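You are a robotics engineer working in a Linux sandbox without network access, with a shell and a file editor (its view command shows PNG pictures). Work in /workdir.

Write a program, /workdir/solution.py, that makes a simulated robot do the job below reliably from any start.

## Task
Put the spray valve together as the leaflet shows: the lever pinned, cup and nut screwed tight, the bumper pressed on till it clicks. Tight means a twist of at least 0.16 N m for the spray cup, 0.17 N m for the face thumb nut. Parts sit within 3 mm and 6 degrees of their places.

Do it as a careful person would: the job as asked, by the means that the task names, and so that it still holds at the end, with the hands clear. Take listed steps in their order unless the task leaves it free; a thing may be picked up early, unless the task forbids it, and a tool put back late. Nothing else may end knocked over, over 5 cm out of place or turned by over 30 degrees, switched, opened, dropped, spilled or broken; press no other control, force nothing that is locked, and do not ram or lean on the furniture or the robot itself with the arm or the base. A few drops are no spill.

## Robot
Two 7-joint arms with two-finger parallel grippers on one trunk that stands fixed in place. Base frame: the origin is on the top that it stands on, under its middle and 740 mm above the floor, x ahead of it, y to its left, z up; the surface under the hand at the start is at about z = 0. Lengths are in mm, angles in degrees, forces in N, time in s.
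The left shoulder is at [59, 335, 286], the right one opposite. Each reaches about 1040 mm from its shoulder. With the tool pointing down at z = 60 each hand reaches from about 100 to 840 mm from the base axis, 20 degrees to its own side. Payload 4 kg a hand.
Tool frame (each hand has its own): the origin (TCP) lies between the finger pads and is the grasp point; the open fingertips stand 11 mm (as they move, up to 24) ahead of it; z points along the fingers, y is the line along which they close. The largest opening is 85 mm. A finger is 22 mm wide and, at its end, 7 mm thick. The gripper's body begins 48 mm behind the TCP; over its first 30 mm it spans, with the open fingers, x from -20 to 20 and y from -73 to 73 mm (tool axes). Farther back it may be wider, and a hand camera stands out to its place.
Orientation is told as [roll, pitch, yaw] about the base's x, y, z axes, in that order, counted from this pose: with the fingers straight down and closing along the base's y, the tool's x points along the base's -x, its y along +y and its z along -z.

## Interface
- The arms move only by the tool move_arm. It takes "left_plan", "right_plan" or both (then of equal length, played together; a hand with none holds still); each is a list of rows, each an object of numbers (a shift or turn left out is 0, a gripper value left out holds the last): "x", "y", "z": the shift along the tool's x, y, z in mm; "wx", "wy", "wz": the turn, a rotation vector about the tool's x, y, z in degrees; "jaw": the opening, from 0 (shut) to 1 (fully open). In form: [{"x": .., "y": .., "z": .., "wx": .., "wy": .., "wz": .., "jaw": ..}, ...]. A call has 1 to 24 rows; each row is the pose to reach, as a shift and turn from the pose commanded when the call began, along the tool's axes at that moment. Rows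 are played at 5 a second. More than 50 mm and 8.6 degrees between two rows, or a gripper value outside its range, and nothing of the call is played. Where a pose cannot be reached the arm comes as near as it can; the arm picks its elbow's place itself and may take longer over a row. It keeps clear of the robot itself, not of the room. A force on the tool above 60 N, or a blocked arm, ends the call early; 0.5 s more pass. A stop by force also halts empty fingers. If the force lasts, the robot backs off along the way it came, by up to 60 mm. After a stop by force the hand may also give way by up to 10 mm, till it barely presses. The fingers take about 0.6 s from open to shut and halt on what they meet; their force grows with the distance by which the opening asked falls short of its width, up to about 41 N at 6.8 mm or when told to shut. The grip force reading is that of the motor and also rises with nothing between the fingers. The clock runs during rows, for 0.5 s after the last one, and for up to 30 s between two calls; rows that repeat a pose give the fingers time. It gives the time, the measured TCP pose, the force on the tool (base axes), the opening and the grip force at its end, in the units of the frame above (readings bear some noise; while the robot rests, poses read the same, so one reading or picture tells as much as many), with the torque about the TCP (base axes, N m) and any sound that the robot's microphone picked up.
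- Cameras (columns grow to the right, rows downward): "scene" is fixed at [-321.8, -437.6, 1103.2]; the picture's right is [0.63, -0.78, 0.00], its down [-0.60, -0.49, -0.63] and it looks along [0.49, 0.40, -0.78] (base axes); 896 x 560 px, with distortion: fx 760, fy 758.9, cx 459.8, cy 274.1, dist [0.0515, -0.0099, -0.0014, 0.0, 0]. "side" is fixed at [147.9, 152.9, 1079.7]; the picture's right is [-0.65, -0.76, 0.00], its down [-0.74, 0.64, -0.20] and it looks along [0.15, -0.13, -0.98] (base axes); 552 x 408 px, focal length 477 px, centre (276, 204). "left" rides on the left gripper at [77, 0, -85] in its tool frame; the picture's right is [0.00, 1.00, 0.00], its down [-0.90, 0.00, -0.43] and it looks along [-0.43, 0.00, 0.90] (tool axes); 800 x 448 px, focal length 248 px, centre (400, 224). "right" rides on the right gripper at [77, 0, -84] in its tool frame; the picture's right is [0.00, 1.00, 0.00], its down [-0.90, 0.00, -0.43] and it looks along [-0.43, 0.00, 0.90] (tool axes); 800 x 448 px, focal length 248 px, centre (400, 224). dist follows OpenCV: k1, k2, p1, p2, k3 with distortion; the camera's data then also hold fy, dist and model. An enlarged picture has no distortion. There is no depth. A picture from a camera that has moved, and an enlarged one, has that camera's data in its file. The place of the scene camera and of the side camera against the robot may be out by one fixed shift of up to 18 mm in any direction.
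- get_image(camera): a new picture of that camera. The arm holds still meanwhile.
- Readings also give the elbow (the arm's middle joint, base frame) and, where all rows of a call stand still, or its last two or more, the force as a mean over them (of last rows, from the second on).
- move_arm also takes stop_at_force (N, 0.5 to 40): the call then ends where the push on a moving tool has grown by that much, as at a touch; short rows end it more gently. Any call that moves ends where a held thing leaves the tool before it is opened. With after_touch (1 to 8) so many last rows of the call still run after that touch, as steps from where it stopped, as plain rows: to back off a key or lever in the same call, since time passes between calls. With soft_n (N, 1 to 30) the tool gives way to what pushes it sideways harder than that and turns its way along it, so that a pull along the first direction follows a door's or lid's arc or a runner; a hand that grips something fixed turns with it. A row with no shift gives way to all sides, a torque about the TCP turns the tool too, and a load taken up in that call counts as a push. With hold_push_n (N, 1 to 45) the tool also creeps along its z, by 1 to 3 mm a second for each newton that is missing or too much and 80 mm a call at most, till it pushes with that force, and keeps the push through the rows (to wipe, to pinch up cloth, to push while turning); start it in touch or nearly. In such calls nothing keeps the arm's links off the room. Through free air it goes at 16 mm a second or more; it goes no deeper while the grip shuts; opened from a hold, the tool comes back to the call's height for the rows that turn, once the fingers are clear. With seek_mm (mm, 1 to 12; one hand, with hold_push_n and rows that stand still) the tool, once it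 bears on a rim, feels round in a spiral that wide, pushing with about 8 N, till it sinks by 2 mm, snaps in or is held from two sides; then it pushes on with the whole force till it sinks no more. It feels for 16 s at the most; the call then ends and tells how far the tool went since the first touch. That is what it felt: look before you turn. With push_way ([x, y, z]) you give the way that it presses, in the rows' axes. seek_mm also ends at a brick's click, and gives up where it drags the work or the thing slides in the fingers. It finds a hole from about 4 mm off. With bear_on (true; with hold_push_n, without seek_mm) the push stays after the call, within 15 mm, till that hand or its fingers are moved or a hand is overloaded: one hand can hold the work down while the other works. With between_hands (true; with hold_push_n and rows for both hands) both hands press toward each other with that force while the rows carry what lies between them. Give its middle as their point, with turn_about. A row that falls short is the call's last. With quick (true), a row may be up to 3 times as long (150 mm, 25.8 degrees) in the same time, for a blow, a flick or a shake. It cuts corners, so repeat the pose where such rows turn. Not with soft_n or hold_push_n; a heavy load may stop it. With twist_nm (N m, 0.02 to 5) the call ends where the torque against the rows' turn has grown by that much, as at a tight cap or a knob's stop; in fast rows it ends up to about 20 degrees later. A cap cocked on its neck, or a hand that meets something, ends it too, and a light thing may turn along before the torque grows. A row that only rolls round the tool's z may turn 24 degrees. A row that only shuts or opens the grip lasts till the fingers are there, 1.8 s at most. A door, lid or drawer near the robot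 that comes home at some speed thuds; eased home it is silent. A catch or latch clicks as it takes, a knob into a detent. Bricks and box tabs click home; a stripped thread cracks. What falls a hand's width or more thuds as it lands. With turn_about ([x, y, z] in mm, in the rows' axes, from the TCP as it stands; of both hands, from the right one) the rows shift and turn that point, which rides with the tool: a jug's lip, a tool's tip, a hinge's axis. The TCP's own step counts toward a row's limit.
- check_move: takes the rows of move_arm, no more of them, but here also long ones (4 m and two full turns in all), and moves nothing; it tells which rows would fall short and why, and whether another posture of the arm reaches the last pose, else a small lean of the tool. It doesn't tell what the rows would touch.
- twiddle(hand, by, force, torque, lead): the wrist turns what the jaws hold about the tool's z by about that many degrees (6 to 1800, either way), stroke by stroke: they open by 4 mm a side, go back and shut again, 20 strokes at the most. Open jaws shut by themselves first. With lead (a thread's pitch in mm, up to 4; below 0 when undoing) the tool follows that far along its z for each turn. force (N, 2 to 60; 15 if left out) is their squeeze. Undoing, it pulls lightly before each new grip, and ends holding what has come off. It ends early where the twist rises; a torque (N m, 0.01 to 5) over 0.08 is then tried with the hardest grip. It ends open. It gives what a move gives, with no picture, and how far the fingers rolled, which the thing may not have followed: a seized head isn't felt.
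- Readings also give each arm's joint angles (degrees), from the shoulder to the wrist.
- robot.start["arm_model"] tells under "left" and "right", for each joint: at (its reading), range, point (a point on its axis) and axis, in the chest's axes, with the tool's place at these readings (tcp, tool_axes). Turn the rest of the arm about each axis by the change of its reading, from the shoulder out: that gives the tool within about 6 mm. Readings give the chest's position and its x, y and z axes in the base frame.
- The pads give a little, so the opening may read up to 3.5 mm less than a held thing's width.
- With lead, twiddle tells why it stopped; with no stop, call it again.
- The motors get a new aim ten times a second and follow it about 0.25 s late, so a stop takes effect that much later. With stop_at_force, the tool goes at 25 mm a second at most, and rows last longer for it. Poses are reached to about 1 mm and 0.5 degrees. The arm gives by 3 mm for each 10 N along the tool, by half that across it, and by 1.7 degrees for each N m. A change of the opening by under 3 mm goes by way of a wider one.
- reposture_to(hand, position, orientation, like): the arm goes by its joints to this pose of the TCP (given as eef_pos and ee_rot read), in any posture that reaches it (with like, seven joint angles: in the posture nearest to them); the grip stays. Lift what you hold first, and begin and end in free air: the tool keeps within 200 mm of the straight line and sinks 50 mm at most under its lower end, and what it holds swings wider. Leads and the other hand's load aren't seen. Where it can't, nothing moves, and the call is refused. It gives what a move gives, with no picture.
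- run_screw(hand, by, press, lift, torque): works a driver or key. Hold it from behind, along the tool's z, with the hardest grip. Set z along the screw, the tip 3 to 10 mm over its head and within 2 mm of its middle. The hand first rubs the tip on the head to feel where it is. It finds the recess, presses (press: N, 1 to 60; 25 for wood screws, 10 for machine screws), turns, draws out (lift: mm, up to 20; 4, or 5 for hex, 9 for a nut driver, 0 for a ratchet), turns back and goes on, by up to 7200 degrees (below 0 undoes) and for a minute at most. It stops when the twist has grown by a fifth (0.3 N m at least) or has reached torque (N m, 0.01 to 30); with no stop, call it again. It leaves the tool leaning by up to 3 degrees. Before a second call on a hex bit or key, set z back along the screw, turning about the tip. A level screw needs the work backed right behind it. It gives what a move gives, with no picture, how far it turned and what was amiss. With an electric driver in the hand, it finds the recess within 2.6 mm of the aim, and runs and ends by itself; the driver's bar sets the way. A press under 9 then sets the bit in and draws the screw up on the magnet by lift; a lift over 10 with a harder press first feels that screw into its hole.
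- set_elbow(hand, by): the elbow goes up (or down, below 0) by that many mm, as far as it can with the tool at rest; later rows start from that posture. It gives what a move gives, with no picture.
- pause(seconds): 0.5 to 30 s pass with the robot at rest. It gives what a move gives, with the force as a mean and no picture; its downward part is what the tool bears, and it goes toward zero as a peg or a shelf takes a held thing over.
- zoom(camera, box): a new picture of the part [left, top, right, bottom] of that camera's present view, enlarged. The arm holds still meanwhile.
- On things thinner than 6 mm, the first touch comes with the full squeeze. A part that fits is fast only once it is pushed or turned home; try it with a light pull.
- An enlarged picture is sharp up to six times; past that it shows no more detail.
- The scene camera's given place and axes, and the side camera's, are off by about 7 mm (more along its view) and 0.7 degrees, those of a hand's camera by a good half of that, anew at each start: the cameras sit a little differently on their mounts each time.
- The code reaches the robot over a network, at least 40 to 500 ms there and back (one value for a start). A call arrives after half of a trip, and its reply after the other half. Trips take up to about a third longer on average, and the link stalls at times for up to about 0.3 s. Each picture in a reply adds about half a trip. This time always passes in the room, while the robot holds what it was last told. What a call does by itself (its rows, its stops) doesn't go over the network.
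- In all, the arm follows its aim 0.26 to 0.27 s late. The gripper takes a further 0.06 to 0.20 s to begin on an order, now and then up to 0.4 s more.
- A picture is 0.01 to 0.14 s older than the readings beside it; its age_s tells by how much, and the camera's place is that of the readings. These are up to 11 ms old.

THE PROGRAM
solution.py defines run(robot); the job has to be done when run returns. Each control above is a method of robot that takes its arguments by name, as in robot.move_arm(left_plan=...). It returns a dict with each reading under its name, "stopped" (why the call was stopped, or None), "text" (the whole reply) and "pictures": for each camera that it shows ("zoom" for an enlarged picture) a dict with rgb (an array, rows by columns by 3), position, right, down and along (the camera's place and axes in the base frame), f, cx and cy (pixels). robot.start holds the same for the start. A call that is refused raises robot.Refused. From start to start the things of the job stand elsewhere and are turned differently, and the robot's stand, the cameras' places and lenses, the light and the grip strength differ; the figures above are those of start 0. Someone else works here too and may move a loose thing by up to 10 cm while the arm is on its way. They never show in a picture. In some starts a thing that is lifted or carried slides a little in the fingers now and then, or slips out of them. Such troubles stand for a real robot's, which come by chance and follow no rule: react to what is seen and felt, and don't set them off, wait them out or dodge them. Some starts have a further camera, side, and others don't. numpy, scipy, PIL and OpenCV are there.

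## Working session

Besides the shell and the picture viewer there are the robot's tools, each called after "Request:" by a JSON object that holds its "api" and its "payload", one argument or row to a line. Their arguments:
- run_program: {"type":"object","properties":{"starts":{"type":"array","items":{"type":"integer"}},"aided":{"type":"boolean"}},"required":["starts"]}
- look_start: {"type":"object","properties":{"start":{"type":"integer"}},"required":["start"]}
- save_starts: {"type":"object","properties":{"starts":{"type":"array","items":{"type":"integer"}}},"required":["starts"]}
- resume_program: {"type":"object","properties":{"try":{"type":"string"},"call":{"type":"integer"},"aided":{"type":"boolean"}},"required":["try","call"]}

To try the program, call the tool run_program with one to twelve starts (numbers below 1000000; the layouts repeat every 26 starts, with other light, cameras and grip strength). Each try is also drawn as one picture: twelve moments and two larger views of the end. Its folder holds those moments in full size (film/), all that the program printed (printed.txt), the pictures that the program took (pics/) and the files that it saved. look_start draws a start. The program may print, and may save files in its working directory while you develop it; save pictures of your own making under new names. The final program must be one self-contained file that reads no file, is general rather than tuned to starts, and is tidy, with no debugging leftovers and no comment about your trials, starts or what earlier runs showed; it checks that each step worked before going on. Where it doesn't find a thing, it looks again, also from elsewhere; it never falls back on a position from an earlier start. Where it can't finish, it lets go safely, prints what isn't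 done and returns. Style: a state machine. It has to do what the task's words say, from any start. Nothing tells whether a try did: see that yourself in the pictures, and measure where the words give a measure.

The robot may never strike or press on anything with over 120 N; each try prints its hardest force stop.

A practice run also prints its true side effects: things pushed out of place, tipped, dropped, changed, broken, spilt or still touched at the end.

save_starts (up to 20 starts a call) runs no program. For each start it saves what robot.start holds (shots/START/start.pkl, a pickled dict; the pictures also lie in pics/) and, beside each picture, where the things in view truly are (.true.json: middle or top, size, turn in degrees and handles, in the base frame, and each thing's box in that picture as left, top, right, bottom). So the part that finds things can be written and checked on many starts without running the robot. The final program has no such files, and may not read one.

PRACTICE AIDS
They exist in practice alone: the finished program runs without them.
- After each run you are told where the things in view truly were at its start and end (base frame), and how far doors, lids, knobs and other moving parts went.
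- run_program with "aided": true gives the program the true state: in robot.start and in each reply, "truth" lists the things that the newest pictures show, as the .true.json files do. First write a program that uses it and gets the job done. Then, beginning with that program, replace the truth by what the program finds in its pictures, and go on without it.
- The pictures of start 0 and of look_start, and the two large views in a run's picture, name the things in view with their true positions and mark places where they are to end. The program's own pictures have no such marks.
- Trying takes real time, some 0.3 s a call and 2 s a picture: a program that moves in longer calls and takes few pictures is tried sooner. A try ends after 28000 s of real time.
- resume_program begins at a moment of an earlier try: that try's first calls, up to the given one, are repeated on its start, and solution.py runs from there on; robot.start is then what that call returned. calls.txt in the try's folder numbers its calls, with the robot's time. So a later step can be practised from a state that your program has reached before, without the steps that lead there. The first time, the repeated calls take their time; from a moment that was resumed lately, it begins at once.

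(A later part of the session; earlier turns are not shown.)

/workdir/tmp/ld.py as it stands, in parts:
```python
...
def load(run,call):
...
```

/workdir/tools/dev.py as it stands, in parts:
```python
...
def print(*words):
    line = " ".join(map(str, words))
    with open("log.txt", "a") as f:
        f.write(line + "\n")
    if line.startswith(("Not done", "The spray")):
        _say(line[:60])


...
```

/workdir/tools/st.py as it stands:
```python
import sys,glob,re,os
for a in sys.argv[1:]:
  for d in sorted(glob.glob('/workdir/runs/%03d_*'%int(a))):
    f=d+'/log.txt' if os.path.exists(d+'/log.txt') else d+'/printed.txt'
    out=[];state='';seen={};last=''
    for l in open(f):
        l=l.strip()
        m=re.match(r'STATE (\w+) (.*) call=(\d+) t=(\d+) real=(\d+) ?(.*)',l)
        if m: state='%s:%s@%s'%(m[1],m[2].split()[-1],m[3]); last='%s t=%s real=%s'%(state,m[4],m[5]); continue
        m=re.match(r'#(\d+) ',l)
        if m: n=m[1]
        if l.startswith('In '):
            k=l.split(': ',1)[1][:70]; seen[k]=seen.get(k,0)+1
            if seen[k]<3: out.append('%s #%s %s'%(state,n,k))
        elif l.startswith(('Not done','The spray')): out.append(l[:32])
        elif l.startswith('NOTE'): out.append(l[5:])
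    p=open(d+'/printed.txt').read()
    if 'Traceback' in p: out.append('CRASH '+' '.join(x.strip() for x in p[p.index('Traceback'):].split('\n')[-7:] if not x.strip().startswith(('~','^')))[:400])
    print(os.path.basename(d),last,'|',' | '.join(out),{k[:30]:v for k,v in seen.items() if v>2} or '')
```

```bash
cd /workdir; cat src/l_fetching.py src/i_finding.py src/d_room.py
```

```text
# ---------------------------------------------------------------- fetching
# A way is a list of tool poses. A use is a function: for a hand and its grip it gives the cost and the way of what is to be done.

Plan = collections.namedtuple("Plan", "cost hand place grip opening")
NO_WAY = (np.inf, None)


class NoGrip(Trouble):
    """A part cannot be taken as it lies."""


def cheapest(rows):
    return min([NO_WAY, *rows], key=lambda row: row[0])


def hover(part, place, tool):
    """The tool raised till its fingers are well above a part."""
    return raised(tool, carry(place, part.skin)[:, 2].max() - carry(tool, tip(part))[2] + 32.0)


def remembered(use):
    """A use that is worked out only once for grips that are turned alike."""
    known = {}

    def recall(hand, grip):
        key = hand, grip[:3, :3].round(2).tobytes()
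        if key not in known:
            known[key] = use(hand, grip)
        return known[key]

    return recall


class Fetcher:
    """Takes parts up with grips that suit their use, and sets them down."""

    def __init__(self, bench):
        self.bench, self.room, self.hands = bench, bench.room, bench.hands
        self.tried = []

    def best_way(self, hand, part, ways):
        """The cost and the poses of the way that suits a hand best."""
        solids = self.room.solids((BODY.name, part.name, "stand")) + hand.other.solids(parked=True)
        return cheapest((hand.cost(way, WIDTHS[part], solids), way) for way in ways)

    def fitting(self, part, hands):
        """The use of putting a part onto the body, by one of the hands."""
        return lambda hand, grip: self.best_way(hand, part, fitting_ways(part, self.bench.body, grip)) if hand in hands else NO_WAY

    def setting(self, part, hands):
        """The use of setting a part down, if that can be where one of the hands can then take it for fitting."""
        fitting, stages = remembered(self.fitting(part, hands)), {}

        def stage_cost(place):
            cost = self.plan(part, place, working_grips, fitting, 2.0).cost
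            return cost if cost < np.inf else 500.0 + self.plan(part, place, moving_grips, None, 2.0).cost

        def stages_for(rest):
            for places in self.bench.free_places(part, rest):
                yield from zip(map(stage_cost, places) if part.has_yaw(rest) else [*map(stage_cost, places[:1])] * len(places), places)

        def use(hand, grip):
            rest, best = rest_for(part, grip), NO_WAY
            if rest.round(1).tobytes() not in stages:
                stages[rest.round(1).tobytes()] = sorted(stages_for(rest), key=lambda row: row[0])
            solids, opening = self.room.solids((part.name,)) + hand.other.solids(parked=True), WIDTHS[part] + 14.0
            for cost, place in stages[rest.round(1).tobytes()]:
                way = [hover(part, place, place @ grip), place @ grip]
                if cost < best[0] and clearance(carry(way[1], hand_skin(opening)), above_floor(solids)) > 5.0:
                    best = cheapest([best, (cost + hand.cost(way, opening, solids), way)])
            return best

        return use

    def plan(self, part, T, grips, use, least_room, hands=None):
        """The cheapest of the grips that leave the fingers enough room; one that has been tried in vain costs more."""
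        solids = self.room.solids((part.name, "stand", part.name + " cradle" if part.round_about is X else ""))
        best, reaches = Plan(np.inf, *[None] * 4), {}
        for penalty, place, grip, opening in sorted(grips(part, T), key=lambda row: row[0]):
            if penalty >= best.cost:
                break
            tool, skin = place @ grip, np.vstack([hand_skin(opening), hand_skin(WIDTHS[part])])
            tips = carry(tool, skin[skin[:, 2] > -60.0])
            room, room_above = clearance(np.array([tips, tips + 4.0 * Z]), solids, 6.0)
            penalty += 6.0 * (6.0 - room_above) + 150.0 * np.clip(1.0 - room, 0.0, 1.0)
            penalty += 60.0 * sum(np.dot(apart(tool, other), [1.0, 0.5]) < 12.0 for other in self.tried)
            for hand in (hands or self.hands) if room >= least_room and penalty < best.cost else ():
                cost, reach = penalty + (use(hand, grip)[0] if use else 0.0), (hand, tool[:3, :3].round(2).tobytes(), opening)
                if cost < best.cost and reach not in reaches:
                    reaches[reach] = hand.cost([hover(part, place, tool), tool], opening, solids + hand.other.solids(parked=True))
                if cost + reaches.get(reach, np.inf) < best.cost:
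                    best = Plan(cost + reaches[reach], hand, place, grip, opening)
        return best

    def choose_grip(self, part, grips, use, least_room, hands):
        if part not in self.bench.places:
            raise Trouble("the %s has not been found" % part.name)
        plan = self.plan(part, self.bench.places[part], grips, use, least_room, hands)
        if plan.hand is None:
            raise NoGrip("no grip suits the %s as it lies" % part.name)
        return plan

    def take(self, part, use, hands, grips=working_grips):
        """Shut one of the hands on a part."""
        use = use and remembered(use)
        _, hand, place, grip, opening = self.choose_grip(part, grips, use, -1.5, hands)
        hand.other.make_way()
        above = hover(part, place, place @ grip)
        self.bench.sight_loose(part, hand.look_twice(carry(place, part.skin), hand.aside(above), above, opening))
        _, hand, place, grip, opening = self.choose_grip(part, grips, use, 0.0, [hand])
        tool, above = place @ grip, hover(part, place, place @ grip)
        self.tried.append(tool)
        hand.travel(above, opening)
        hand.way_out = [above]
        hand.approach(raised(tool, 8.0), 5.0, 4.0)
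        hand.trim(raised(tool, 8.0), Z, 0.6)
        flat_ring = part is RING and carry(grip, tip(part, -11.0))[2] > -2.0
        hand.slide(((tool - hand.pose)[2, 3] - 3.0 * flat_ring) * Z, 1.5, stop_at_force=4.0 - flat_ring)
        if (hand.pose - tool)[2, 3] > 2.5:
            raise Trouble("the fingers have met something at the %s" % part.name)
        self.bench.sight(part, place, [hand.look(carry(place, part.skin))], [1.5, 1.5, 0, 0, 0, 0], least=0.1)
        hand.grip(part, shift(*(inverse(hand.pose) @ tool)[:3, 3] * [1, 0, 1]) @ inverse(grip))
        self.tried.pop()
        self.bench.forget(part)
        return hand

    def lift(self, part, use, hands, grips=working_grips):
        hand = self.take(part, use, hands, grips)
        hand.withdraw()
        return hand

    def fetch(self, part, hands):
        """The hand that then holds the part for fitting; where no grip will do at once, the part is first moved to a better place."""
        fitting = self.fitting(part, hands)
        for hand in self.hands:
            if hand.part is part and fitting(hand, inverse(hand.held))[1]:
                return hand
            if hand.part is part or hand.part and hand in hands:
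                self.put_down(hand, self.setting(hand.part, hands if hand.part is part else self.hands))
        for _ in range(2):
            try:
                return self.lift(part, fitting, hands)
            except NoGrip:
                self.set_aside(part, hands)
        return self.lift(part, fitting, hands)

    def set_aside(self, part, users):
        setting = self.setting(part, users)
        self.put_down(self.lift(part, setting, [hand for hand in self.hands if not hand.part], moving_grips), setting)

    def put_down(self, hand, setting):
        """Lower what the hand holds till the table bears it, and let go."""
        part, (_, way) = hand.part, setting(hand, inverse(hand.held))
        if way is None:
            raise Trouble("there is no place to set the %s down" % part.name)
        hand.other.make_way()
        hand.travel(way[0])
        hand.way_out = way[:1]
        if not hand.line(raised(way[1], 8.0), 4.0, stop_at_force=2.5)["stopped"]:
            hand.line(raised(way[1], -3.0), 1.5, stop_at_force=2.5)
        place = hand.pose @ hand.held
        hand.release(WIDTHS[part] + 14.0)
        self.bench.note(part, raised(place, self.bench.level(part, place[:3, 3]) - part.foot(place)))
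        hand.withdraw()


# ----------------------------------------------------------------- finding

PAINTS = ("plain", "white", "grey", "black", "green", "red", "orange", "brass")


def paint_maps(rgb, whole=None):
    """For each paint, how much each pixel looks like it (0 to 1); whole: the picture that rgb is a piece of."""
    hue, saturation, value = cv2.split(cv2.cvtColor(cv2.blur(rgb, (2, 2)).astype(np.float32), cv2.COLOR_RGB2HSV))
    bright = np.percentile((rgb if whole is None else whole)[::6, ::6].max(2), 85)

    def ramp(x, nothing, full):
        return np.clip((x - nothing) / (full - nothing), 0.0, 1.0)

    def tint(first, last):
        return vivid * ramp(np.abs(wrap(hue - (first + last) / 2)), (last - first) / 2 + 4.0, (last - first) / 2)

    vivid = ramp(saturation, 0.28, 0.42) * ramp(value, 15.0, 30.0)
    plain = 1.0 - vivid
    return [plain, plain * ramp(value, 0.6 * bright, 0.8 * bright), plain * ramp(value, 0.8 * bright, 0.7 * bright),
            plain * ramp(value, 90.0, 60.0), tint(125, 170), tint(-10, 10), tint(12, 27), tint(34, 64)]


def surface(part, T, eye, count=26):
    """Where sight lines on a grid over the part meet it, the paint there (-1 where they pass by) and their gaps to it."""
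    centre = part.centre(T)
    along = unit(centre - eye)
    across = swing(Z, along)[:3, :2]
    flat = (carry(T, part.skin) - centre) @ across
    margin = 0.2 * np.ptp(flat, axis=0).min() + 2.0
    low, high = flat.min(0) - margin, flat.max(0) + margin
    step = np.sqrt(np.prod(high - low)) / count
    grid = np.stack(np.meshgrid(*(np.arange(a, b, step) for a, b in zip(low, high))), -1)
    targets = centre + grid.reshape(-1, 2) @ across.T
    depths = np.linspace(-part.radius, part.radius, int(np.clip(2.0 * part.radius, 30, 120)))
    steps = targets[:, None] + depths[:, None] * unit(targets - eye)[:, None]
    paints = np.full(steps.shape[:2], -1)
    for piece in part.shape:
        paints[piece.holds(carry(piece.inverse @ inverse(T), steps))] = PAINTS.index(piece.paint)
    each, first = np.arange(len(steps)), (paints >= 0).argmax(1)
    paints = paints[each, first]
    gaps = ndimage.distance_transform_edt(paints.reshape(grid.shape[:2]) < 0).ravel() * step
    near = gaps <= max(margin, step)
    return np.where(paints[:, None] >= 0, steps[each, first], targets)[near], paints[near], gaps[near]


def paint_tests(paints, gaps):
    """Rows of (point, paint, weight): each paint should lie where the part shows it, a vivid one not beside it."""
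    tests = []
    for paint in np.unique(paints[paints >= 0]):
        inside, beside = np.flatnonzero(paints == paint), np.flatnonzero(gaps > 1.0)
        share = 1.0 if paint == 0 else 2.0
        tests += [(k, paint, share / len(inside)) for k in inside]
        tests += [(k, paint, -share / len(beside)) for k in beside if PAINTS[paint] not in ("plain", "white")]
    tests = np.array(tests or [(0, 0, 1.0)])
    return tests[:, 0].astype(int), tests[:, 1].astype(int), tests[:, 2] / np.maximum(tests[:, 2], 0).sum()


def likeness(part, T, views, scenery=()):
    """How well the colours in some views agree with the part at a pose (1 at best); a view counts by how much it shows."""
    scores, shares = [1.0], [1e-4]
    for view in views:
        points, paints, gaps = surface(part, T, view.eye)
        seen = view.contains(view.project(points)) & ~hidden(points, view.eye, [*scenery, *fingers_in(view)])
        if np.any(paints[seen] >= 0):
            index, paint, weights = paint_tests(paints[seen], gaps[seen])
            values = np.array([sample(image, view.project(points[seen])) for image in view.paints])
            scores.append(max(values[paint, index] @ weights, 0.0))
            shares.append(seen[paints >= 0].mean() ** 2)
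    return float(np.average(scores, weights=shares))


def seems_reversed(part, T, views):
    """Whether the dark marks of a part's top are missing there, or are seen at its bottom."""
    votes = 0.0
    for view in views:
        facing = unit(view.eye - part.centre(T)) @ T[:3, 2]
        circles = [carry(T, [radius * heading(a) + (facing > 0) * part.high[2] * Z for a in range(0, 360, 4)]) for radius in MARKS[part]]
        shades = [sample(view.rgb.max(2), view.project(circle)) for circle in circles]
        votes += facing ** 3 * np.clip(0.75 - np.percentile(shades[0], 25) / max(np.percentile(shades, 75), 1.0), -0.2, 0.2)
    return votes < 0.0


class Chart:
    """A view redrawn as if its camera had looked straight down, ready to be searched; pixel: its size on the table."""
    BORDER = 100

    def __init__(self, view, pixel):
        self.eye, self.pixel = view.eye, pixel
        corners = view.on_level(np.array([(0, 0), (0, 1), (1, 0), (1, 1)]) * view.size, 0.0)[:, :2]
        self.low = np.maximum(corners.min(0), self.eye[:2] - self.eye[2] * 1.1)
        high = np.minimum(corners.max(0), self.eye[:2] + self.eye[2] * 1.1)
        x, y = np.meshgrid(*(np.arange(a, b, pixel, dtype=np.float32) for a, b in zip(self.low, high)))
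        pixels = view.project(np.stack([x, y, 0 * x], -1)).astype(np.float32)
        self.inside = view.contains(pixels)
        soft = cv2.GaussianBlur(view.rgb, (0, 0), max(0.4 * pixel * view.focal[0] / self.eye[2], 0.3))
        rgb = cv2.remap(soft, pixels, None, cv2.INTER_LINEAR, borderMode=cv2.BORDER_REPLICATE)
        maps = (*Edges(rgb, 0.8).nearness(3.0), *paint_maps(rgb))
        self.maps = np.array([np.pad(np.uint8(255.0 * m * self.inside), self.BORDER) for m in maps])

    def template(self, part, T):
        """Points that stand for a part seen from above: on edges (with their normals), then on paints; their weights."""
        above = View({"position": part.centre(T) * [1, 1, 0] + self.eye[2] * Z, "right": X, "down": -Y, "along": -Z,
                      "f": 100.0, "cx": 200.0, "cy": 200.0, "rgb": np.zeros((400, 400, 3))})
        points, directions, weights, _ = contour(part.shape, T, above, part.radius / 25.0)
        keep = np.linspace(0, len(points) - 1, min(len(points), 72)).astype(int)
        normals = np.array([bearing(d) + 90.0 for d in directions[keep] @ T[:3, :3].T])
        spots, paints, gaps = surface(part, T, above.eye, 13)
        index, paint, shares = paint_tests(paints, gaps)
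        weights = np.concatenate([weights[keep] / weights[keep].sum(), 0.6 * shares]) / 1.6 / 255.0
        return np.vstack([carry(T, points[keep]), spots[index]]), normals, Edges.BINS + paint, weights.astype(np.float32)

    def scan(self, part, rest, allowed, count=4):
        """The likeliest poses of a part that lies so, with scores; allowed tells of places whether it may be there."""
        rest = shift(*-part.centre(rest)[:2], np.mean(part.levels)) @ rest
        points, normals, paints, weights = self.template(part, rest)
        gains = self.eye[2] / (self.eye[2] - points[:, 2:]) / self.pixel
        wanted = self.inside.copy()
        for paint in np.unique(paints[paints >= Edges.BINS + PAINTS.index("black")]):
            found = cv2.erode(self.maps[paint], np.ones((2, 2)))[self.BORDER:-self.BORDER, self.BORDER:-self.BORDER]
            wanted &= cv2.dilate(found, np.ones((2 * int(part.radius / self.pixel) + 1,) * 2)) > 128
        cells = np.argwhere(wanted[::2, ::2])
        places = self.eye[:2] + (self.low + 2 * self.pixel * cells[:, ::-1] - self.eye[:2]) / gains.mean() / self.pixel
        free = allowed(np.column_stack([places, np.full(len(places), part.centre(rest)[2])]))
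        cells, places = cells[free], places[free]
        if not len(cells):
            return []
        yaws = np.arange(*part.yaws, np.degrees(2.5 * self.pixel / part.radius)) if part.has_yaw(rest) else [0.0]
        strides = np.array([1, self.maps.shape[2]])
        offsets = np.array([np.round(carry(turn(Z, yaw), points)[:, :2] * gains).astype(int) @ strides + self.maps[0].size
                            * np.concatenate([np.round((normals + yaw) / 180.0 * Edges.BINS).astype(int) % Edges.BINS, paints])
                            for yaw in yaws])

        def rate(batch, some):
            bases = (batch[:, None] - self.eye[:2]) * gains[some] + (self.eye[:2] - self.low) / self.pixel + self.BORDER
            bases = np.round(bases).astype(int) @ strides
            return np.stack([self.maps.take(bases + offset[some], mode="clip").astype(np.float32) @ weights[some]
                             for offset in offsets], 1)

        rough = np.concatenate([rate(places[k:k + 2000], slice(0, None, 5)).max(1) for k in range(0, len(places), 2000)])
        shortlist = np.argsort(-rough)[:2500]
        scores, chosen = rate(places[shortlist], slice(None)), []
        for k in np.argsort(-scores.max(1))[:400]:
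            T = shift(*places[shortlist[k]]) @ turn(Z, yaws[scores[k].argmax()]) @ rest
            if len(chosen) < count and all(norm(part.centre(T) - part.centre(U)) > 7.0 * self.pixel for _, U in chosen):
                chosen.append((float(scores[k].max()), T))
        return chosen


class Survey:
    """Some views of the table from above, in which parts are sought."""

    def __init__(self, views):
        self.views, self.charts = views, {}

    def candidates(self, part, rests, allowed, known):
        """Rows of (score, view, pose), the best first; known: parts with their poses, which hide what is behind them."""
        pixel = 0.8 if part.radius < 22.0 or part.round_about is Z else 1.6 if part.radius < 100.0 else 3.2
        found = []
        for view in self.views:
            if (view, pixel) not in self.charts:
                self.charts[view, pixel] = Chart(view, pixel)
            covered = np.zeros(view.size[::-1], np.uint8)
            for other, T in known:
                for outline in other.hulls:
                    if other is part or carry(T, outline)[:, 2].max() > (20.0 if other.radius > 100.0 else 0.0):
                        cv2.fillConvexPoly(covered, cv2.convexHull(view.project(carry(T, outline)).astype(np.int32)), 1)

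            def free(places):
                return allowed(places) & (sample(covered, view.project(places)) == 0)

            found += [(score, view, T) for rest in rests for score, T in self.charts[view, pixel].scan(part, rest, free)]
        return sorted(found, key=lambda row: -row[0]), pixel

    def find(self, part, allowed, known, rests=None):
        """The best sighting of a part: its merit, its pose and the view."""
        best = 0.0, None, None
        found, pixel = self.candidates(part, rests or part.rests[:1], allowed, known)
        for score, view, T in found[:5]:
            if score < 0.8 * found[0][0]:
                break
            for yaw in (0.0, 180.0) if part.has_yaw(T) and np.ptp(part.yaws) > 180.0 else (0.0,):
                frame = shift(*part.centre(T))
                U = about(frame, turn(Z, yaw)) @ T
                spans = [2 * pixel, 2 * pixel, np.ptp(part.levels) / 2, 0, 0, part.has_yaw(T) * 150.0 * pixel / part.radius]
                window = view.around(carry(U, part.skin), 30)
                window.paints = paint_maps(window.rgb, view.rgb)
                fit = Fit(part.shape, U, [window], spans, frame, grain=max(0.6, 0.4 * pixel))
                merit = fit.support * likeness(part, fit.pose, [window])
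                best = max(best, (merit, fit.pose, view), key=lambda row: row[0])
        return best


# --------------------------------------------------------------- clearance

FULL_OPENING = 85.0
TRAY_FLOOR = 4.0


def tip_reach(opening):
    """How far the fingertips stand ahead of the TCP."""
    return 24.3 - 57.15 + np.sqrt(57.15 ** 2 - (opening / 2 - 5.6) ** 2)


def spaced(corners, spacing):
    corners = np.asarray(corners, float)
    return np.vstack([np.linspace(a, b, int(norm(b - a) / spacing) + 2) for a, b in zip(corners, corners[1:])])


def box_skin(low, high, spacing=9.0):
    axes = [np.linspace(a, b, int((b - a) / spacing) + 2) for a, b in zip(low, high)]
    points = np.stack(np.meshgrid(*axes), -1).reshape(-1, 3)
    return points[np.any((points == low) | (points == high), 1)]


def tube_skin(radius, first, last, spacing=14.0):
    return np.array([radius * heading(a) + z * Z for z in np.arange(first, last, spacing) for a in range(0, 360, 18)])


HAND_BACK = np.vstack([
    box_skin([-30, -42, -100], [30, 42, -66]), tube_skin(40, -170, -95), tube_skin(47, -355, -170, 20.0),
    box_skin([-55, -15, -120], [-32, 15, -84]), box_skin([63, -17, -114], [97, 17, -82]),
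    box_skin([32, -46, -166], [78, 46, -138], 14.0)])


@functools.lru_cache(maxsize=64)
def hand_skin(opening):
    """Points on the hand's surface, in the tool frame."""
    inner, tip = opening / 2, tip_reach(opening)
    spread = opening / FULL_OPENING
    finger = spaced([(inner, tip - 37), (inner, tip), (inner + 8.5, tip), (inner + 8.5, tip - 6),
                     (inner + 13, tip - 10), (inner + 14, tip - 30)], 3.0)
    links = spaced([(inner + 1, tip - 40), (inner + 18, tip - 37), (inner + 33, tip - 49),
                    (63 + 12 * spread, -60 - 22 * spread), (56 + 14 * spread, -72 - 22 * spread), (40, -92)], 5.0)
    palm = spaced([(0, -48), (inner + 1, min(tip - 40, -48))], 6.0)
    half = [(x, y, z) for outline, xs in ((finger, np.linspace(-11, 11, 5)), (links, np.linspace(-16, 16, 5)),
                                          (palm, (-20, 0, 20))) for x in xs for y, z in outline]
    return np.vstack([half, np.array(half) * [1, -1, 1], HAND_BACK])


def solid(T, half, corner=0.0, coat=0.0):
    """A box round a pose as a row of numbers; it is widened by a round corner, and all over by a coat."""
    reach = np.abs(T[:3, :3]) @ np.add(half, [corner, corner, 0.0]) + coat
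    return np.concatenate([T[:3, 3] - reach, T[:3, 3] + reach, inverse(T)[:3].ravel(), half, [corner, coat]])


def block(T, low, high):
    return solid(T @ shift(*np.add(low, high) / 2), np.subtract(high, low) / 2)


def post(T, radius, bottom, top):
    return solid(T @ shift(z=(bottom + top) / 2), [0.0, 0.0, (top - bottom) / 2], radius)


def ball(centre, radius):
    return solid(shift(*centre), np.zeros(3), coat=radius)


def clearance(points, solids, most=30.0):
    """For each set of points, the least distance to the solids, if that is less than most."""
    flat, rows = points.reshape(-1, 3), np.reshape(solids, (-1, 23))
    least = np.full(len(flat), most)
    for row in rows[np.all((rows[:, :3] < flat.max(0) + most) & (rows[:, 3:6] > flat.min(0) - most), 1)]:
        near = np.flatnonzero(np.all((flat > row[:3] - most) & (flat < row[3:6] + most), 1))
        x, y, z = (np.abs(carry(row[6:18].reshape(3, 4), flat[near])) - row[18:21]).T
        aside = np.hypot(np.maximum(x, 0), np.maximum(y, 0)) + np.minimum(np.maximum(x, y), 0) - row[21]
        distance = np.hypot(np.maximum(aside, 0), np.maximum(z, 0)) + np.minimum(np.maximum(aside, z), 0) - row[22]
        least[near] = np.minimum(least[near], distance)
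    return least.reshape(points.shape[:-1]).min(-1)


def above_floor(solids):
    """The solids without the table and the trays' floors."""
    return [row for row in solids if row[5] > TRAY_FLOOR + 0.1]


def tray_solids(T):
    rims = [block(T, [-170, y - 2, 0], [170, y + 2, 14]) for y in (-128, 128)]
    rims += [block(T, [x - 2, -130, 0], [x + 2, 130, 14]) for x in (-168, 168)]
    return rims + [block(T, [-170, -130, 0], [170, 130, TRAY_FLOOR])]


def leaflet_solids(T):
    """T: the middle of the front foot, x pointing into the leaflet."""
    return [block(T @ turn(Y, 30.0), [-3, -213, -10], [50, 213, 312]), block(T, [150, -213, 0], [200, 213, 268])]


class Room:
    """What stands about, by name."""

    def __init__(self):
        self.things = {"table": [block(np.eye(4), [-2000, -2000, -500], [2000, 2000, 0])],
                       "trunk": [post(np.eye(4), 58, 0, 125), block(np.eye(4), [-110, -45, 115], [100, 45, 150]),
                                 post(np.eye(4), 32, 0, 1500), post(shift(60, 330), 60, 0, 340),
                                 post(shift(60, -330), 60, 0, 340)]}

    @contextlib.contextmanager
    def with_also(self, name, solids):
        """Keep some further space free for a while."""
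        self.things[name] = solids
        try:
            yield
        finally:
            del self.things[name]

    def solids(self, without=()):
        return [solid for name, solids in self.things.items() if name not in without for solid in solids]
```

```bash
cd /workdir; cat tools/mk.sh tools/dev.py tools/lg.sh; python tools/st.py 49; ls runs 2>/dev/null | tail -5; ls
```

```text
#!/bin/bash
# usage: [EXP=file] mk.sh [stop expression] [resume pickle] [state] -> solution.py made of src + dev
cd /workdir; cat src/[a-z]_*.py tools/dev.py $EXP > solution.py; python -m py_compile solution.py
python -c "import json,sys; a=sys.argv[1:]+['']*3; json.dump({'stop':a[0],'resume':a[1] and '/workdir/'+a[1],'state':a[2]},open('/workdir/tmp/conf.json','w'))" "$@"


# ---- development aids (not part of the final program)
import time as _time, pickle as _pickle, os as _os, json as _json
np.set_printoptions(suppress=True, precision=2, linewidth=220)
TRUTH, _count, _job = {}, [0], [None]
_plain_call = Link.call
_say = print


def print(*words):
    line = " ".join(map(str, words))
    with open("log.txt", "a") as f:
        f.write(line + "\n")
    if line.startswith(("Not done", "The spray")):
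        _say(line[:60])


_ALL = {p.name: p for p in (LEAFLET, TRAY, BODY, HEAD, FOOT, *LOOSE)}


def _note_truth(reply):
    for t in reply.get("truth") or []:
        TRUTH[t["name"].split()[-1]] = dict(t, at=_count[0])


def _f(v, d=1):
    return "[" + ",".join("%.*f" % (d, x) for x in v) + "]"


def _logged_call(self, name, **arguments):
    t0 = _time.time()
    _count[0] += 1
    try:
        reply = _plain_call(self, name, **arguments)
    except self.robot.Refused as e:
        print("#%d %s REFUSED %s %s" % (_count[0], name, " ".join(_f(arguments[k], 0) for k in ("position", "orientation", "like") if k in arguments), str(e)[:200]))
        _count[0] -= 1
        raise
    _note_truth(reply)
    side = arguments.get("hand") or arguments.get("camera") or ("left" if "left_plan" in arguments else "right")
    opts = " ".join("%s=%s" % (k[:9], _f(v) if isinstance(v, list) else v) for k, v in arguments.items() if not k.endswith("_plan") and k not in ("hand", "camera", "like", "box", "position", "orientation"))
    if name == "check_move":
        print("#%d check %s" % (_count[0], reply["text"][:400].replace("\n", " | ")))
    elif name in ("get_image", "zoom"):
        print("#%d %s %s" % (_count[0], name, side))
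    else:
        r = self.readings
        n = len(arguments.get(side + "_plan", []))
        print("#%d %s %s%s %s p=%s r=%s F=%s w=%.1f q=%s t=%.0f (%.0fs)%s" % (
            _count[0], name.replace("move_arm", "mv").replace("reposture_to", "rp"), side[0], n or "", opts, _f(r[side + "_eef_pos"]), _f(r[side + "_ee_rot"], 0), _f(r[side + "_contact_force"]),
            r[side + "_gripper_width"], _f(r[side + "_joint angles"], 0), r["time_s"], _time.time() - t0,
            " STOP: %s" % reply["stopped"].split("; the commanded")[0][:150] if reply["stopped"] else ""))
        known = ("time_s", "left_", "right_", "chest", "left joints", "right joints", "truth", "stops so far", "stopped")
        extra = [l for l in reply["text"].split("\n") if l.strip() and not l.startswith(known)]
        if extra: print("    TEXT:", " | ".join(extra)[:400])
    return reply


Link.call = _logged_call
_plain_sighting = Sighting.__init__
_plain_zoom = Hand.zoom


def _zoom(self, box):
    view = _plain_zoom(self, box)
    view.number, view.side = _count[0], self.side
    return view


Hand.zoom = _zoom


def _sighting(self, part, T, views, spans, frame=None, scenery=(), *more, **named):
    t0 = _time.process_time()
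    _plain_sighting(self, part, T, views, spans, frame, scenery, *more, **named)
    key = "body" if part in (HEAD, FOOT) else part.name.split()[-1]
    t = TRUTH.get(key)
    note = ""
    if t and t["at"] >= views[0].number:
        c = self.pose[:3, 3] + 90 * Z if key == "body" else part.centre(self.pose)
        note = " err=%s tilt=%s" % (_f(c - t["centre"]), t["tilt"])
        if key == "body": note += " dyaw=%.1f" % wrap(bearing(self.pose[:3, 0]) - t["yaw"])
    d = inverse(T) @ self.pose
    print("  SEE %s %s sp=%s sup=%.2f merit=%.2f moved=%s/%s%s (%.1fs)" % (key, [v.number for v in views], _f(spans, 0), self.support, self.merit, _f(part.centre(self.pose) - part.centre(T)), _f(turn_vector(d)), note, _time.process_time() - t0))
    with open("sights.pkl", "ab") as f:
        _pickle.dump(dict(part=part.name, start=T, pose=self.pose, spans=spans, frame=frame, merit=self.merit, truth=t,
                          views=[(v.number, v.side, v.pose, v.opening) for v in views],
                          scenery=[(next((p.name for p in _ALL.values() if p.shape is s), "finger"), U) for s, U in scenery]), f)


Sighting.__init__ = _sighting
_plain_find = Bench.find_part


def _find_part(self, survey, part, known):
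    merit, T = _plain_find(self, survey, part, known)
    t = TRUTH.get(part.name.split()[-1])
    if merit < 0.35 or t and T is not None and norm(part.centre(T)[:2] - t["centre"][:2]) > 4:
        print("  FIND %s %.2f %s truth %s" % (part.name, merit, None if T is None else _f(part.centre(T), 0), t and (t["centre"], t["tilt"])))
    return merit, T


Bench.find_part = _find_part
_plain_plan = Fetcher.choose_grip


def _plan(self, part, *a):
    t0 = _time.process_time()
    p = _plain_plan(self, part, *a)
    print("  PLAN %s %s cost=%.0f cam=%.0f open=%.0f tcp=%s (%.1fs)" % (part.name, p.hand.side, p.cost, bearing((p.place @ p.grip)[:3, 0]), p.opening, _f((p.place @ p.grip)[:3, 3]), _time.process_time() - t0))
    return p


Fetcher.choose_grip = _plan
_plain_enter = Job.enter


def _enter(self, state):
    if state != "choose":
        b = self.bench
        name = lambda p: p and p.name
        _pickle.dump(dict(state=state, part=name(self.part), todo=[p.name for p in self.todo], cradles={p.name: v for p, v in b.cradles.items()}, fallen=[name(p) for p in b.fallen], sounds=self.link.sounds, worker=self.worker.side, holder=self.holder and self.holder.side,
                          hands=[(h.correction, h.bias, h.aim, name(h.part), h.held, h.width, h.way_out) for h in self.hands],
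                          fixtures=[(p.name, T) for p, T in b.fixtures], places={p.name: T for p, T in b.places.items()},
                          fitted={p.name: T for p, T in b.fitted.items()}, things=self.room.things,
                          start=_START[0], count=_count[0]), open("state_%d.pkl" % _count[0], "wb"))
        line = ""
        if "body" in TRUTH and b.fitted:
            t = TRUTH["body"]
            B = shift(*t["centre"][:2]) @ turn(Z, t["yaw"])
            line = " ".join("%s%s/%d" % (k[:4], _f(carry(inverse(B), TRUTH[k]["centre"]), 0), TRUTH[k]["tilt"]) for k in [p.name.split()[-1] for p in b.fitted][-2:] if k in TRUTH)
        print("STATE %s %s call=%d t=%.0f real=%.0f %s" % (state, name(self.part), _count[0], self.link.readings["time_s"], _time.time() - _T0[0], line))
    if _STOP[0] and _STOP[0](self, state):
        return "end"
    return _plain_enter(self, state)


Job.enter = _enter
_START, _T0, _STOP = [None], [0.0], [None]


def run(robot):
    _T0[0] = _time.time()
    conf = _json.load(open("/workdir/tmp/conf.json"))
    if conf.get("stop"):
        _STOP[0] = eval("lambda job, state: " + conf["stop"])
    if "arm_model" in robot.start and robot.start["time_s"] < 1.0:
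        _START[0] = {"arm_model": robot.start["arm_model"], "chest position": robot.start["chest position"]}
        _note_truth(robot.start)
        return Job(robot).run()
    s = _pickle.load(open(conf["resume"], "rb"))
    _START[0], _count[0] = s["start"], s["count"]
    robot.start = {**robot.start, **s["start"], "pictures": _pickle.load(open("/workdir/shots/0/start.pkl", "rb"))["pictures"]}
    job = Job(robot)
    hand = {h.side: h for h in job.hands}
    job.worker, job.holder = hand[s["worker"]], hand.get(s["holder"])
    job.todo = [_ALL[n] for n in s["todo"]] if "todo" in s else [p for p in job.todo[:-1] if p.name not in s["done"]] + [RING]
    job.bench.cradles, job.bench.fallen = {_ALL[n]: v for n, v in s.get("cradles", {}).items()}, {_ALL.get(n) for n in s.get("fallen", [])}
    job.link.sounds = s.get("sounds", [])
    for h, row in zip(job.hands, s["hands"]):
        h.correction, h.bias, h.aim, name, h.held, h.width, h.way_out = row
        h.part = _ALL.get(name)
    b = job.bench
    b.fixtures = [(_ALL[n], T) for n, T in s["fixtures"]]
    b.places, b.fitted = ({_ALL[n]: T for n, T in s[k].items()} for k in ("places", "fitted"))
    job.room.things = s["things"]
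    job.run(conf.get("state") or s["state"])
#!/bin/bash
# usage: lg.sh RUNDIR-prefix from to : the log between two calls
cd /workdir; d=$(ls -d runs/$1* | head -1); awk -v a=$2 -v b=$3 '/^#[0-9]+ /{n=substr($1,2)+0} n>=a && n<=b' $(ls $d/log.txt 2>/dev/null || echo $d/printed.txt) | grep -vE "^#[0-9]+ (zoom|get_image)" | sed -e "${Q:-s/ q=\[[^]]*\]//}" -e 's/ ([0-9.]*s)//' -e 's/stopped in row \([0-9]*\) ([a-z]* hand): the force on the tool changed.*/row \1 force/' -e 's/stop_at_f=/sf/' -e 's/-0\.0\b/0/g; s/\b0\.0\b/0/g; s/-0\([],]\)/0\1/g' | cut -c1-${W:-220}
049_start1 finish:gasket@685 t=2100 real=3852 | ring [ 1.09 -2.07 -0.  ] [ 1.58 -2.12 -0.  ] | centre_ring:ring@83 #107 the ring lay 2.5 mm off | ring [-0.43 -2.26 -0.  ] [-0.12 -3.49 -0.  ] | centre_ring:ring@107 #132 the ring lay 2.9 mm off | ring [-0.82 -1.59 -0.  ] [-0.47 -2.81 -0.  ] | centre_ring:ring@132 #157 the ring lay 2.3 mm off | ring [ 0.34 -1.61 -0.  ] [ 0.66 -2.81 -0.  ] | centre_ring:ring@157 #176 the ring lay 2.3 mm off | ring [ 0.01 -2.86 -0.  ] [ 0.35 -4.1  -0.  ] | centre_ring:ring@176 #199 the ring lay 3.5 mm off | ring [-0.52  0.05 -0.  ] [-0.17 -1.21 -0.  ] | stra 0.5 -1.2 | rest 0.5 -0.6 | cup 0.0 -0.8 | drop_in:gasket@446 #475 the face gasket does not go into its place | drop_in:gasket@489 #505 the face gasket does not go into its place | Not done: hold-open ring, face g {'the face gasket does not go in': 8}
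049_start12 finish:None@553 t=1563 real=2791 | ring [ 1.35  0.16 -0.  ] [ 1.96 -1.3  -0.  ] | stra 0.9 -1.5 | rest 0.3 -0.8 | cup 0.0 0.1 | gask 0.9 0.2 | face 0.6 -0.5 | nut 0.2 -0.3 | bump 0.1 -0.8 | ring [ 1.93  0.07 -0.  ] [ 1.8   0.31 -0.  ] | centre_ring:ring@498 #520 the ring lay 1.9 mm off | ring [-0.26 -1.79 -0.  ] [ 0.32 -1.89 -0.  ] | centre_ring:ring@520 #547 the ring lay 1.8 mm off | ring [-0.37 -0.65 -0.  ] [ 0.19 -0.72 -0.  ] | The spray valve is put together. 
049_start2 finish:None@704 t=1994 real=3384 | stand_body:body@66 #83 the valve body is not seen where it should be | ring [ 0.17  0.16 -0.  ] [ 0.15  0.07 -0.  ] | drop_in:strainer@408 #415 the left arm was stopped on its way | stra 0.6 1.5 | rest 0.8 2.3 | cup 0.0 -0.6 | gask 0.9 -0.1 | face 0.0 0.7 | nut 0.0 -1.4 | bump 0.4 -0.6 | ring [ 0.59  0.15 -0.  ] [ 0.12  0.05 -0.  ] | The spray valve is put together. 
049_start7 finish:ring@277 t=798 real=1215 | ring [ 1.84 -1.03 -0.  ] [ 2.38 -2.26 -0.  ] | centre_ring:ring@93 #115 the ring lay 2.7 mm off | ring [-2.37 -6.03 -0.  ] [-1.67 -5.95 -0.  ] | centre_ring:ring@115 #138 the ring lay 6.3 mm off | ring [-1.75  5.66 -0.  ] [-1.24  4.49 -0.  ] | centre_ring:ring@138 #162 the ring lay 5.3 mm off | ring [-1.5  -4.41 -0.  ] [-0.82 -4.34 -0.  ] | centre_ring:ring@162 #185 the ring lay 4.5 mm off | ring [-1.05  5.48 -0.  ] [-0.43  4.32 -0.  ] | centre_ring:ring@185 #207 the ring lay 5.0 mm off | ring [-1.18 -2.04 -0.  ] [-0.5  -1.97 -0.  ] | centre_ring:ring@207 #231 the ring lay 2.2 mm off | ring [-0.81  4.15 -0.  ] [-0.17  2.97 -0.  ] | centre_ring:ring@231 #242 no grip suits the hold-open ring as it lies | ring [-0.58  4.1  -0.  ] [-0.2   2.94 -0.  ] | centre_ring:ring@255 #277 the ring lay 3.5 mm off | Not done: hold-open ring, valve  
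048_start5
049_start1
049_start12
049_start2
049_start7
__pycache__
exp
log.txt
pics
runs
shots
solution.py
src
start0
tmp
tools
```

```bash
cd /workdir; grep -n "FIND\|^In \|STATE" runs/049_start2/log.txt | cut -c1-200 | head -50; python - <<'E'
import json,glob
for n in range(13):
    f=glob.glob(f'shots/{n}/pics/*scene*.true.json') or glob.glob(f'shots/{n}/**/*.true.json',recursive=True)
    d=json.load(open(f[0]))
    L=d if isinstance(d,list) else d.get('things') or d
    P=[(t['name'].split()[-1][:4],[round(v) for v in (t.get('centre') or t.get('middle'))[:2]]) for t in L if (t.get('centre') or t.get('middle'))]
    xs=[p[1][0] for p in P]; ys=[p[1][1] for p in P]
    print(n,min(xs),max(xs),min(ys),max(ys),[p for p in P if p[0] in('stra','leaf')])
E
```

```text
1:STATE calibrate valve body call=0 t=0 real=0 
4:STATE survey valve body call=2 t=0 real=14 
17:  FIND pivot pin 0.28 [206,402,18] truth ([206.0, 405.0, 18.0], 90)
18:  FIND mesh strainer 0.13 [234,28,25] truth ([-5.0, 287.0, 7.0], 0)
33:  FIND pivot pin 0.34 [205,404,18] truth ([206.0, 405.0, 18.0], 90)
34:  FIND mesh strainer 0.11 [-7,287,7] truth ([-5.0, 287.0, 7.0], 0)
49:  FIND mesh strainer 0.13 [-5,286,7] truth ([-5.0, 287.0, 7.0], 0)
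62:  FIND mesh strainer 0.09 [318,750,7] truth ([-5.0, 287.0, 7.0], 0)
75:  FIND mesh strainer 0.08 [201,314,11] truth ([-5.0, 287.0, 7.0], 0)
76:STATE stand_body valve body call=66 t=160 real=302 
99:In stand_body: the valve body is not seen where it should be
100:STATE recover valve body call=83 t=208 real=380 
102:STATE survey valve body call=84 t=214 real=387 
115:  FIND mesh strainer 0.12 [185,296,11] truth ([-5.0, 287.0, 7.0], 0)
130:  FIND mesh strainer 0.13 [-5,285,7] truth ([-5.0, 287.0, 7.0], 0)
145:  FIND mesh strainer 0.09 [1,277,7] truth ([-5.0, 287.0, 7.0], 0)
158:  FIND mesh strainer 0.19 [297,788,7] truth ([-5.0, 287.0, 7.0], 0)
171:  FIND mesh strainer 0.17 [298,783,7] truth ([-5.0, 287.0, 7.0], 0)
172:STATE stand_body valve body call=148 t=371 real=674 
277:STATE thread_ring hold-open ring call=227 t=572 real=1000 
313:STATE centre_ring hold-open ring call=255 t=645 real=1088 ring[0,1,22]/0
323:STATE insert_cartridge valve cartridge call=259 t=655 real=1102 ring[0,1,22]/0
378:STATE push_home valve cartridge call=300 t=797 real=1353 ring[0,1,22]/0 cart[29,0,130]/93
394:STATE pin_lever pivot pin call=311 t=817 real=1388 ring[0,1,22]/0 cart[22,0,131]/90
499:STATE push_home pivot pin call=391 t=989 real=1695 leve[88,0,140]/60 pin[38,-19,157]/92
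515:STATE hang_lever squeeze lever call=402 t=1010 real=1750 leve[88,0,140]/60 pin[38,-7,158]/91
524:STATE drop_in mesh strainer call=408 t=1026 real=1786 leve[46,0,104]/2 pin[38,-7,158]/90
533:In drop_in: the left arm was stopped on its way
534:STATE recover mesh strainer call=415 t=1057 real=1826 leve[46,0,104]/2 pin[38,-7,158]/90
536:STATE survey mesh strainer call=416 t=1060 real=1830 leve[46,0,104]/2 pin[38,-7,158]/90
549:  FIND mesh strainer 0.08 [190,90,25] truth ([-5.0, 287.0, 7.0], 0)
564:  FIND mesh strainer 0.12 [182,207,7] truth ([-5.0, 287.0, 7.0], 0)
579:  FIND mesh strainer 0.12 [-5,286,7] truth ([-5.0, 287.0, 7.0], 0)
592:  FIND mesh strainer 0.17 [318,785,7] truth ([-5.0, 287.0, 7.0], 0)
605:  FIND mesh strainer 0.16 [320,777,7] truth ([-5.0, 287.0, 7.0], 0)
606:STATE check_seat mesh strainer call=480 t=1222 real=2082 pin[38,-7,158]/90 stra[-222,149,7]/0
615:STATE drop_in flow restrictor call=485 t=1238 real=2103 pin[38,-7,158]/90 stra[-222,149,7]/0
649:STATE check_seat flow restrictor call=511 t=1293 real=2203 stra[-222,149,7]/0 rest[0,0,161]/0
657:STATE start_thread spray cup call=515 t=1297 real=2213 stra[-222,149,7]/0 rest[0,0,161]/0
692:STATE tighten spray cup call=541 t=1378 real=2348 rest[0,0,161]/0 cup[0,0,195]/0
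708:STATE check_seat spray cup call=554 t=1476 real=2527 rest[0,0,161]/0 cup[0,0,191]/0
716:STATE drop_in face gasket call=558 t=1480 real=2541 rest[0,0,161]/0 cup[0,0,191]/0
752:STATE check_seat face gasket call=585 t=1551 real=2652 cup[0,0,191]/0 gask[-1,0,190]/0
760:STATE drop_in spray face call=589 t=1558 real=2667 cup[0,0,191]/0 gask[-1,0,190]/0
797:STATE check_seat spray face call=617 t=1625 real=2767 gask[-1,0,190]/0 face[0,0,198]/0
805:STATE start_thread face thumb nut call=621 t=1630 real=2780 gask[-1,0,190]/0 face[0,0,198]/0
842:STATE tighten face thumb nut call=649 t=1698 real=2887 face[0,0,198]/0 nut[0,0,217]/0
864:STATE check_seat face thumb nut call=667 t=1892 real=3211 face[0,0,198]/0 nut[0,0,212]/0
872:STATE press_on rubber bumper call=671 t=1895 real=3223 face[0,0,198]/0 nut[0,0,212]/0
907:STATE check_seat rubber bumper call=696 t=1973 real=3349 nut[0,0,212]/0 bump[0,0,195]/0
0 261 672 -230 519 [('stra', [502, 287]), ('leaf', [672, 149])]
1 196 625 -498 397 [('stra', [295, 397]), ('leaf', [625, -90])]
2 -5 573 -346 415 [('stra', [-5, 287]), ('leaf', [573, 47])]
3 256 672 -240 492 [('stra', [287, 139]), ('leaf', [672, 120])]
4 155 625 -339 470 [('stra', [167, 433]), ('leaf', [625, 110])]
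5 168 675 -390 359 [('stra', [360, 107]), ('leaf', [675, -40])]
6 174 625 -274 453 [('stra', [531, 400]), ('leaf', [625, 110])]
7 163 625 -448 277 [('stra', [257, 202]), ('leaf', [625, -40])]
8 196 675 -416 315 [('stra', [196, 165]), ('leaf', [675, -40])]
9 282 675 -345 446 [('stra', [503, 27]), ('leaf', [675, 10])]
10 144 604 -359 455 [('stra', [218, 282]), ('leaf', [604, 192])]
11 108 675 -272 415 [('stra', [291, 237]), ('leaf', [675, 60])]
12 241 675 -243 567 [('stra', [299, 154]), ('leaf', [675, 160])]
```

```bash
cd /workdir; ls shots/2/pics; python - <<'E'
from PIL import Image
import glob
a=Image.open(glob.glob('shots/2/pics/*scene.png')[0]); 
b=Image.open(glob.glob('shots/2/pics/*left.png')[0])
im=Image.new('RGB',(896,560+448)); im.paste(a,(0,0)); im.paste(b,(0,560)); im.save('tmp/m.png')
E
cat shots/2/pics/*scene*.true.json | python -c "
import json,sys
d=json.load(sys.stdin)
for t in (d if isinstance(d,list) else d['things']): print(t['name'],t.get('centre') or t.get('middle'),t.get('box'))"
```

```text
000_left.json
000_left.png
000_left.true.json
000_right.json
000_right.png
000_right.true.json
000_scene.json
000_scene.png
000_scene.true.json
000_side.json
000_side.png
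000_side.true.json
spray valve body [215.0, 94.0, 90.0] [422, 166, 511, 286]
hold-open ring [320.0, 415.0, 15.0] [531, 153, 570, 174]
valve cartridge [199.0, 298.0, 19.0] [479, 176, 490, 191]
squeeze lever [258.0, -179.0, 20.0] [407, 359, 493, 376]
pivot pin [206.0, 405.0, 18.0] [487, 152, 509, 161]
mesh strainer [-5.0, 287.0, 7.0] [388, 173, 394, 182]
flow restrictor [363.0, 256.0, 9.0] [556, 207, 564, 215]
face gasket [280.0, -290.0, 15.0] [430, 423, 460, 452]
spray face [379.0, 20.0, 6.0] [539, 285, 564, 306]
spray cup [230.0, -68.0, 23.0] [436, 296, 469, 325]
face thumb nut [373.0, -346.0, 12.0] [495, 484, 516, 508]
rubber bumper [363.0, 159.0, 11.0] [538, 226, 570, 255]
spray valve leaflet [573.0, 47.0, 133.0] [602, 103, 795, 430]
grey parts tray [290.0, 355.0, 9.0] [440, 137, 617, 228]
grey parts tray [290.0, -235.0, 7.0] [312, 318, 594, 528]
```

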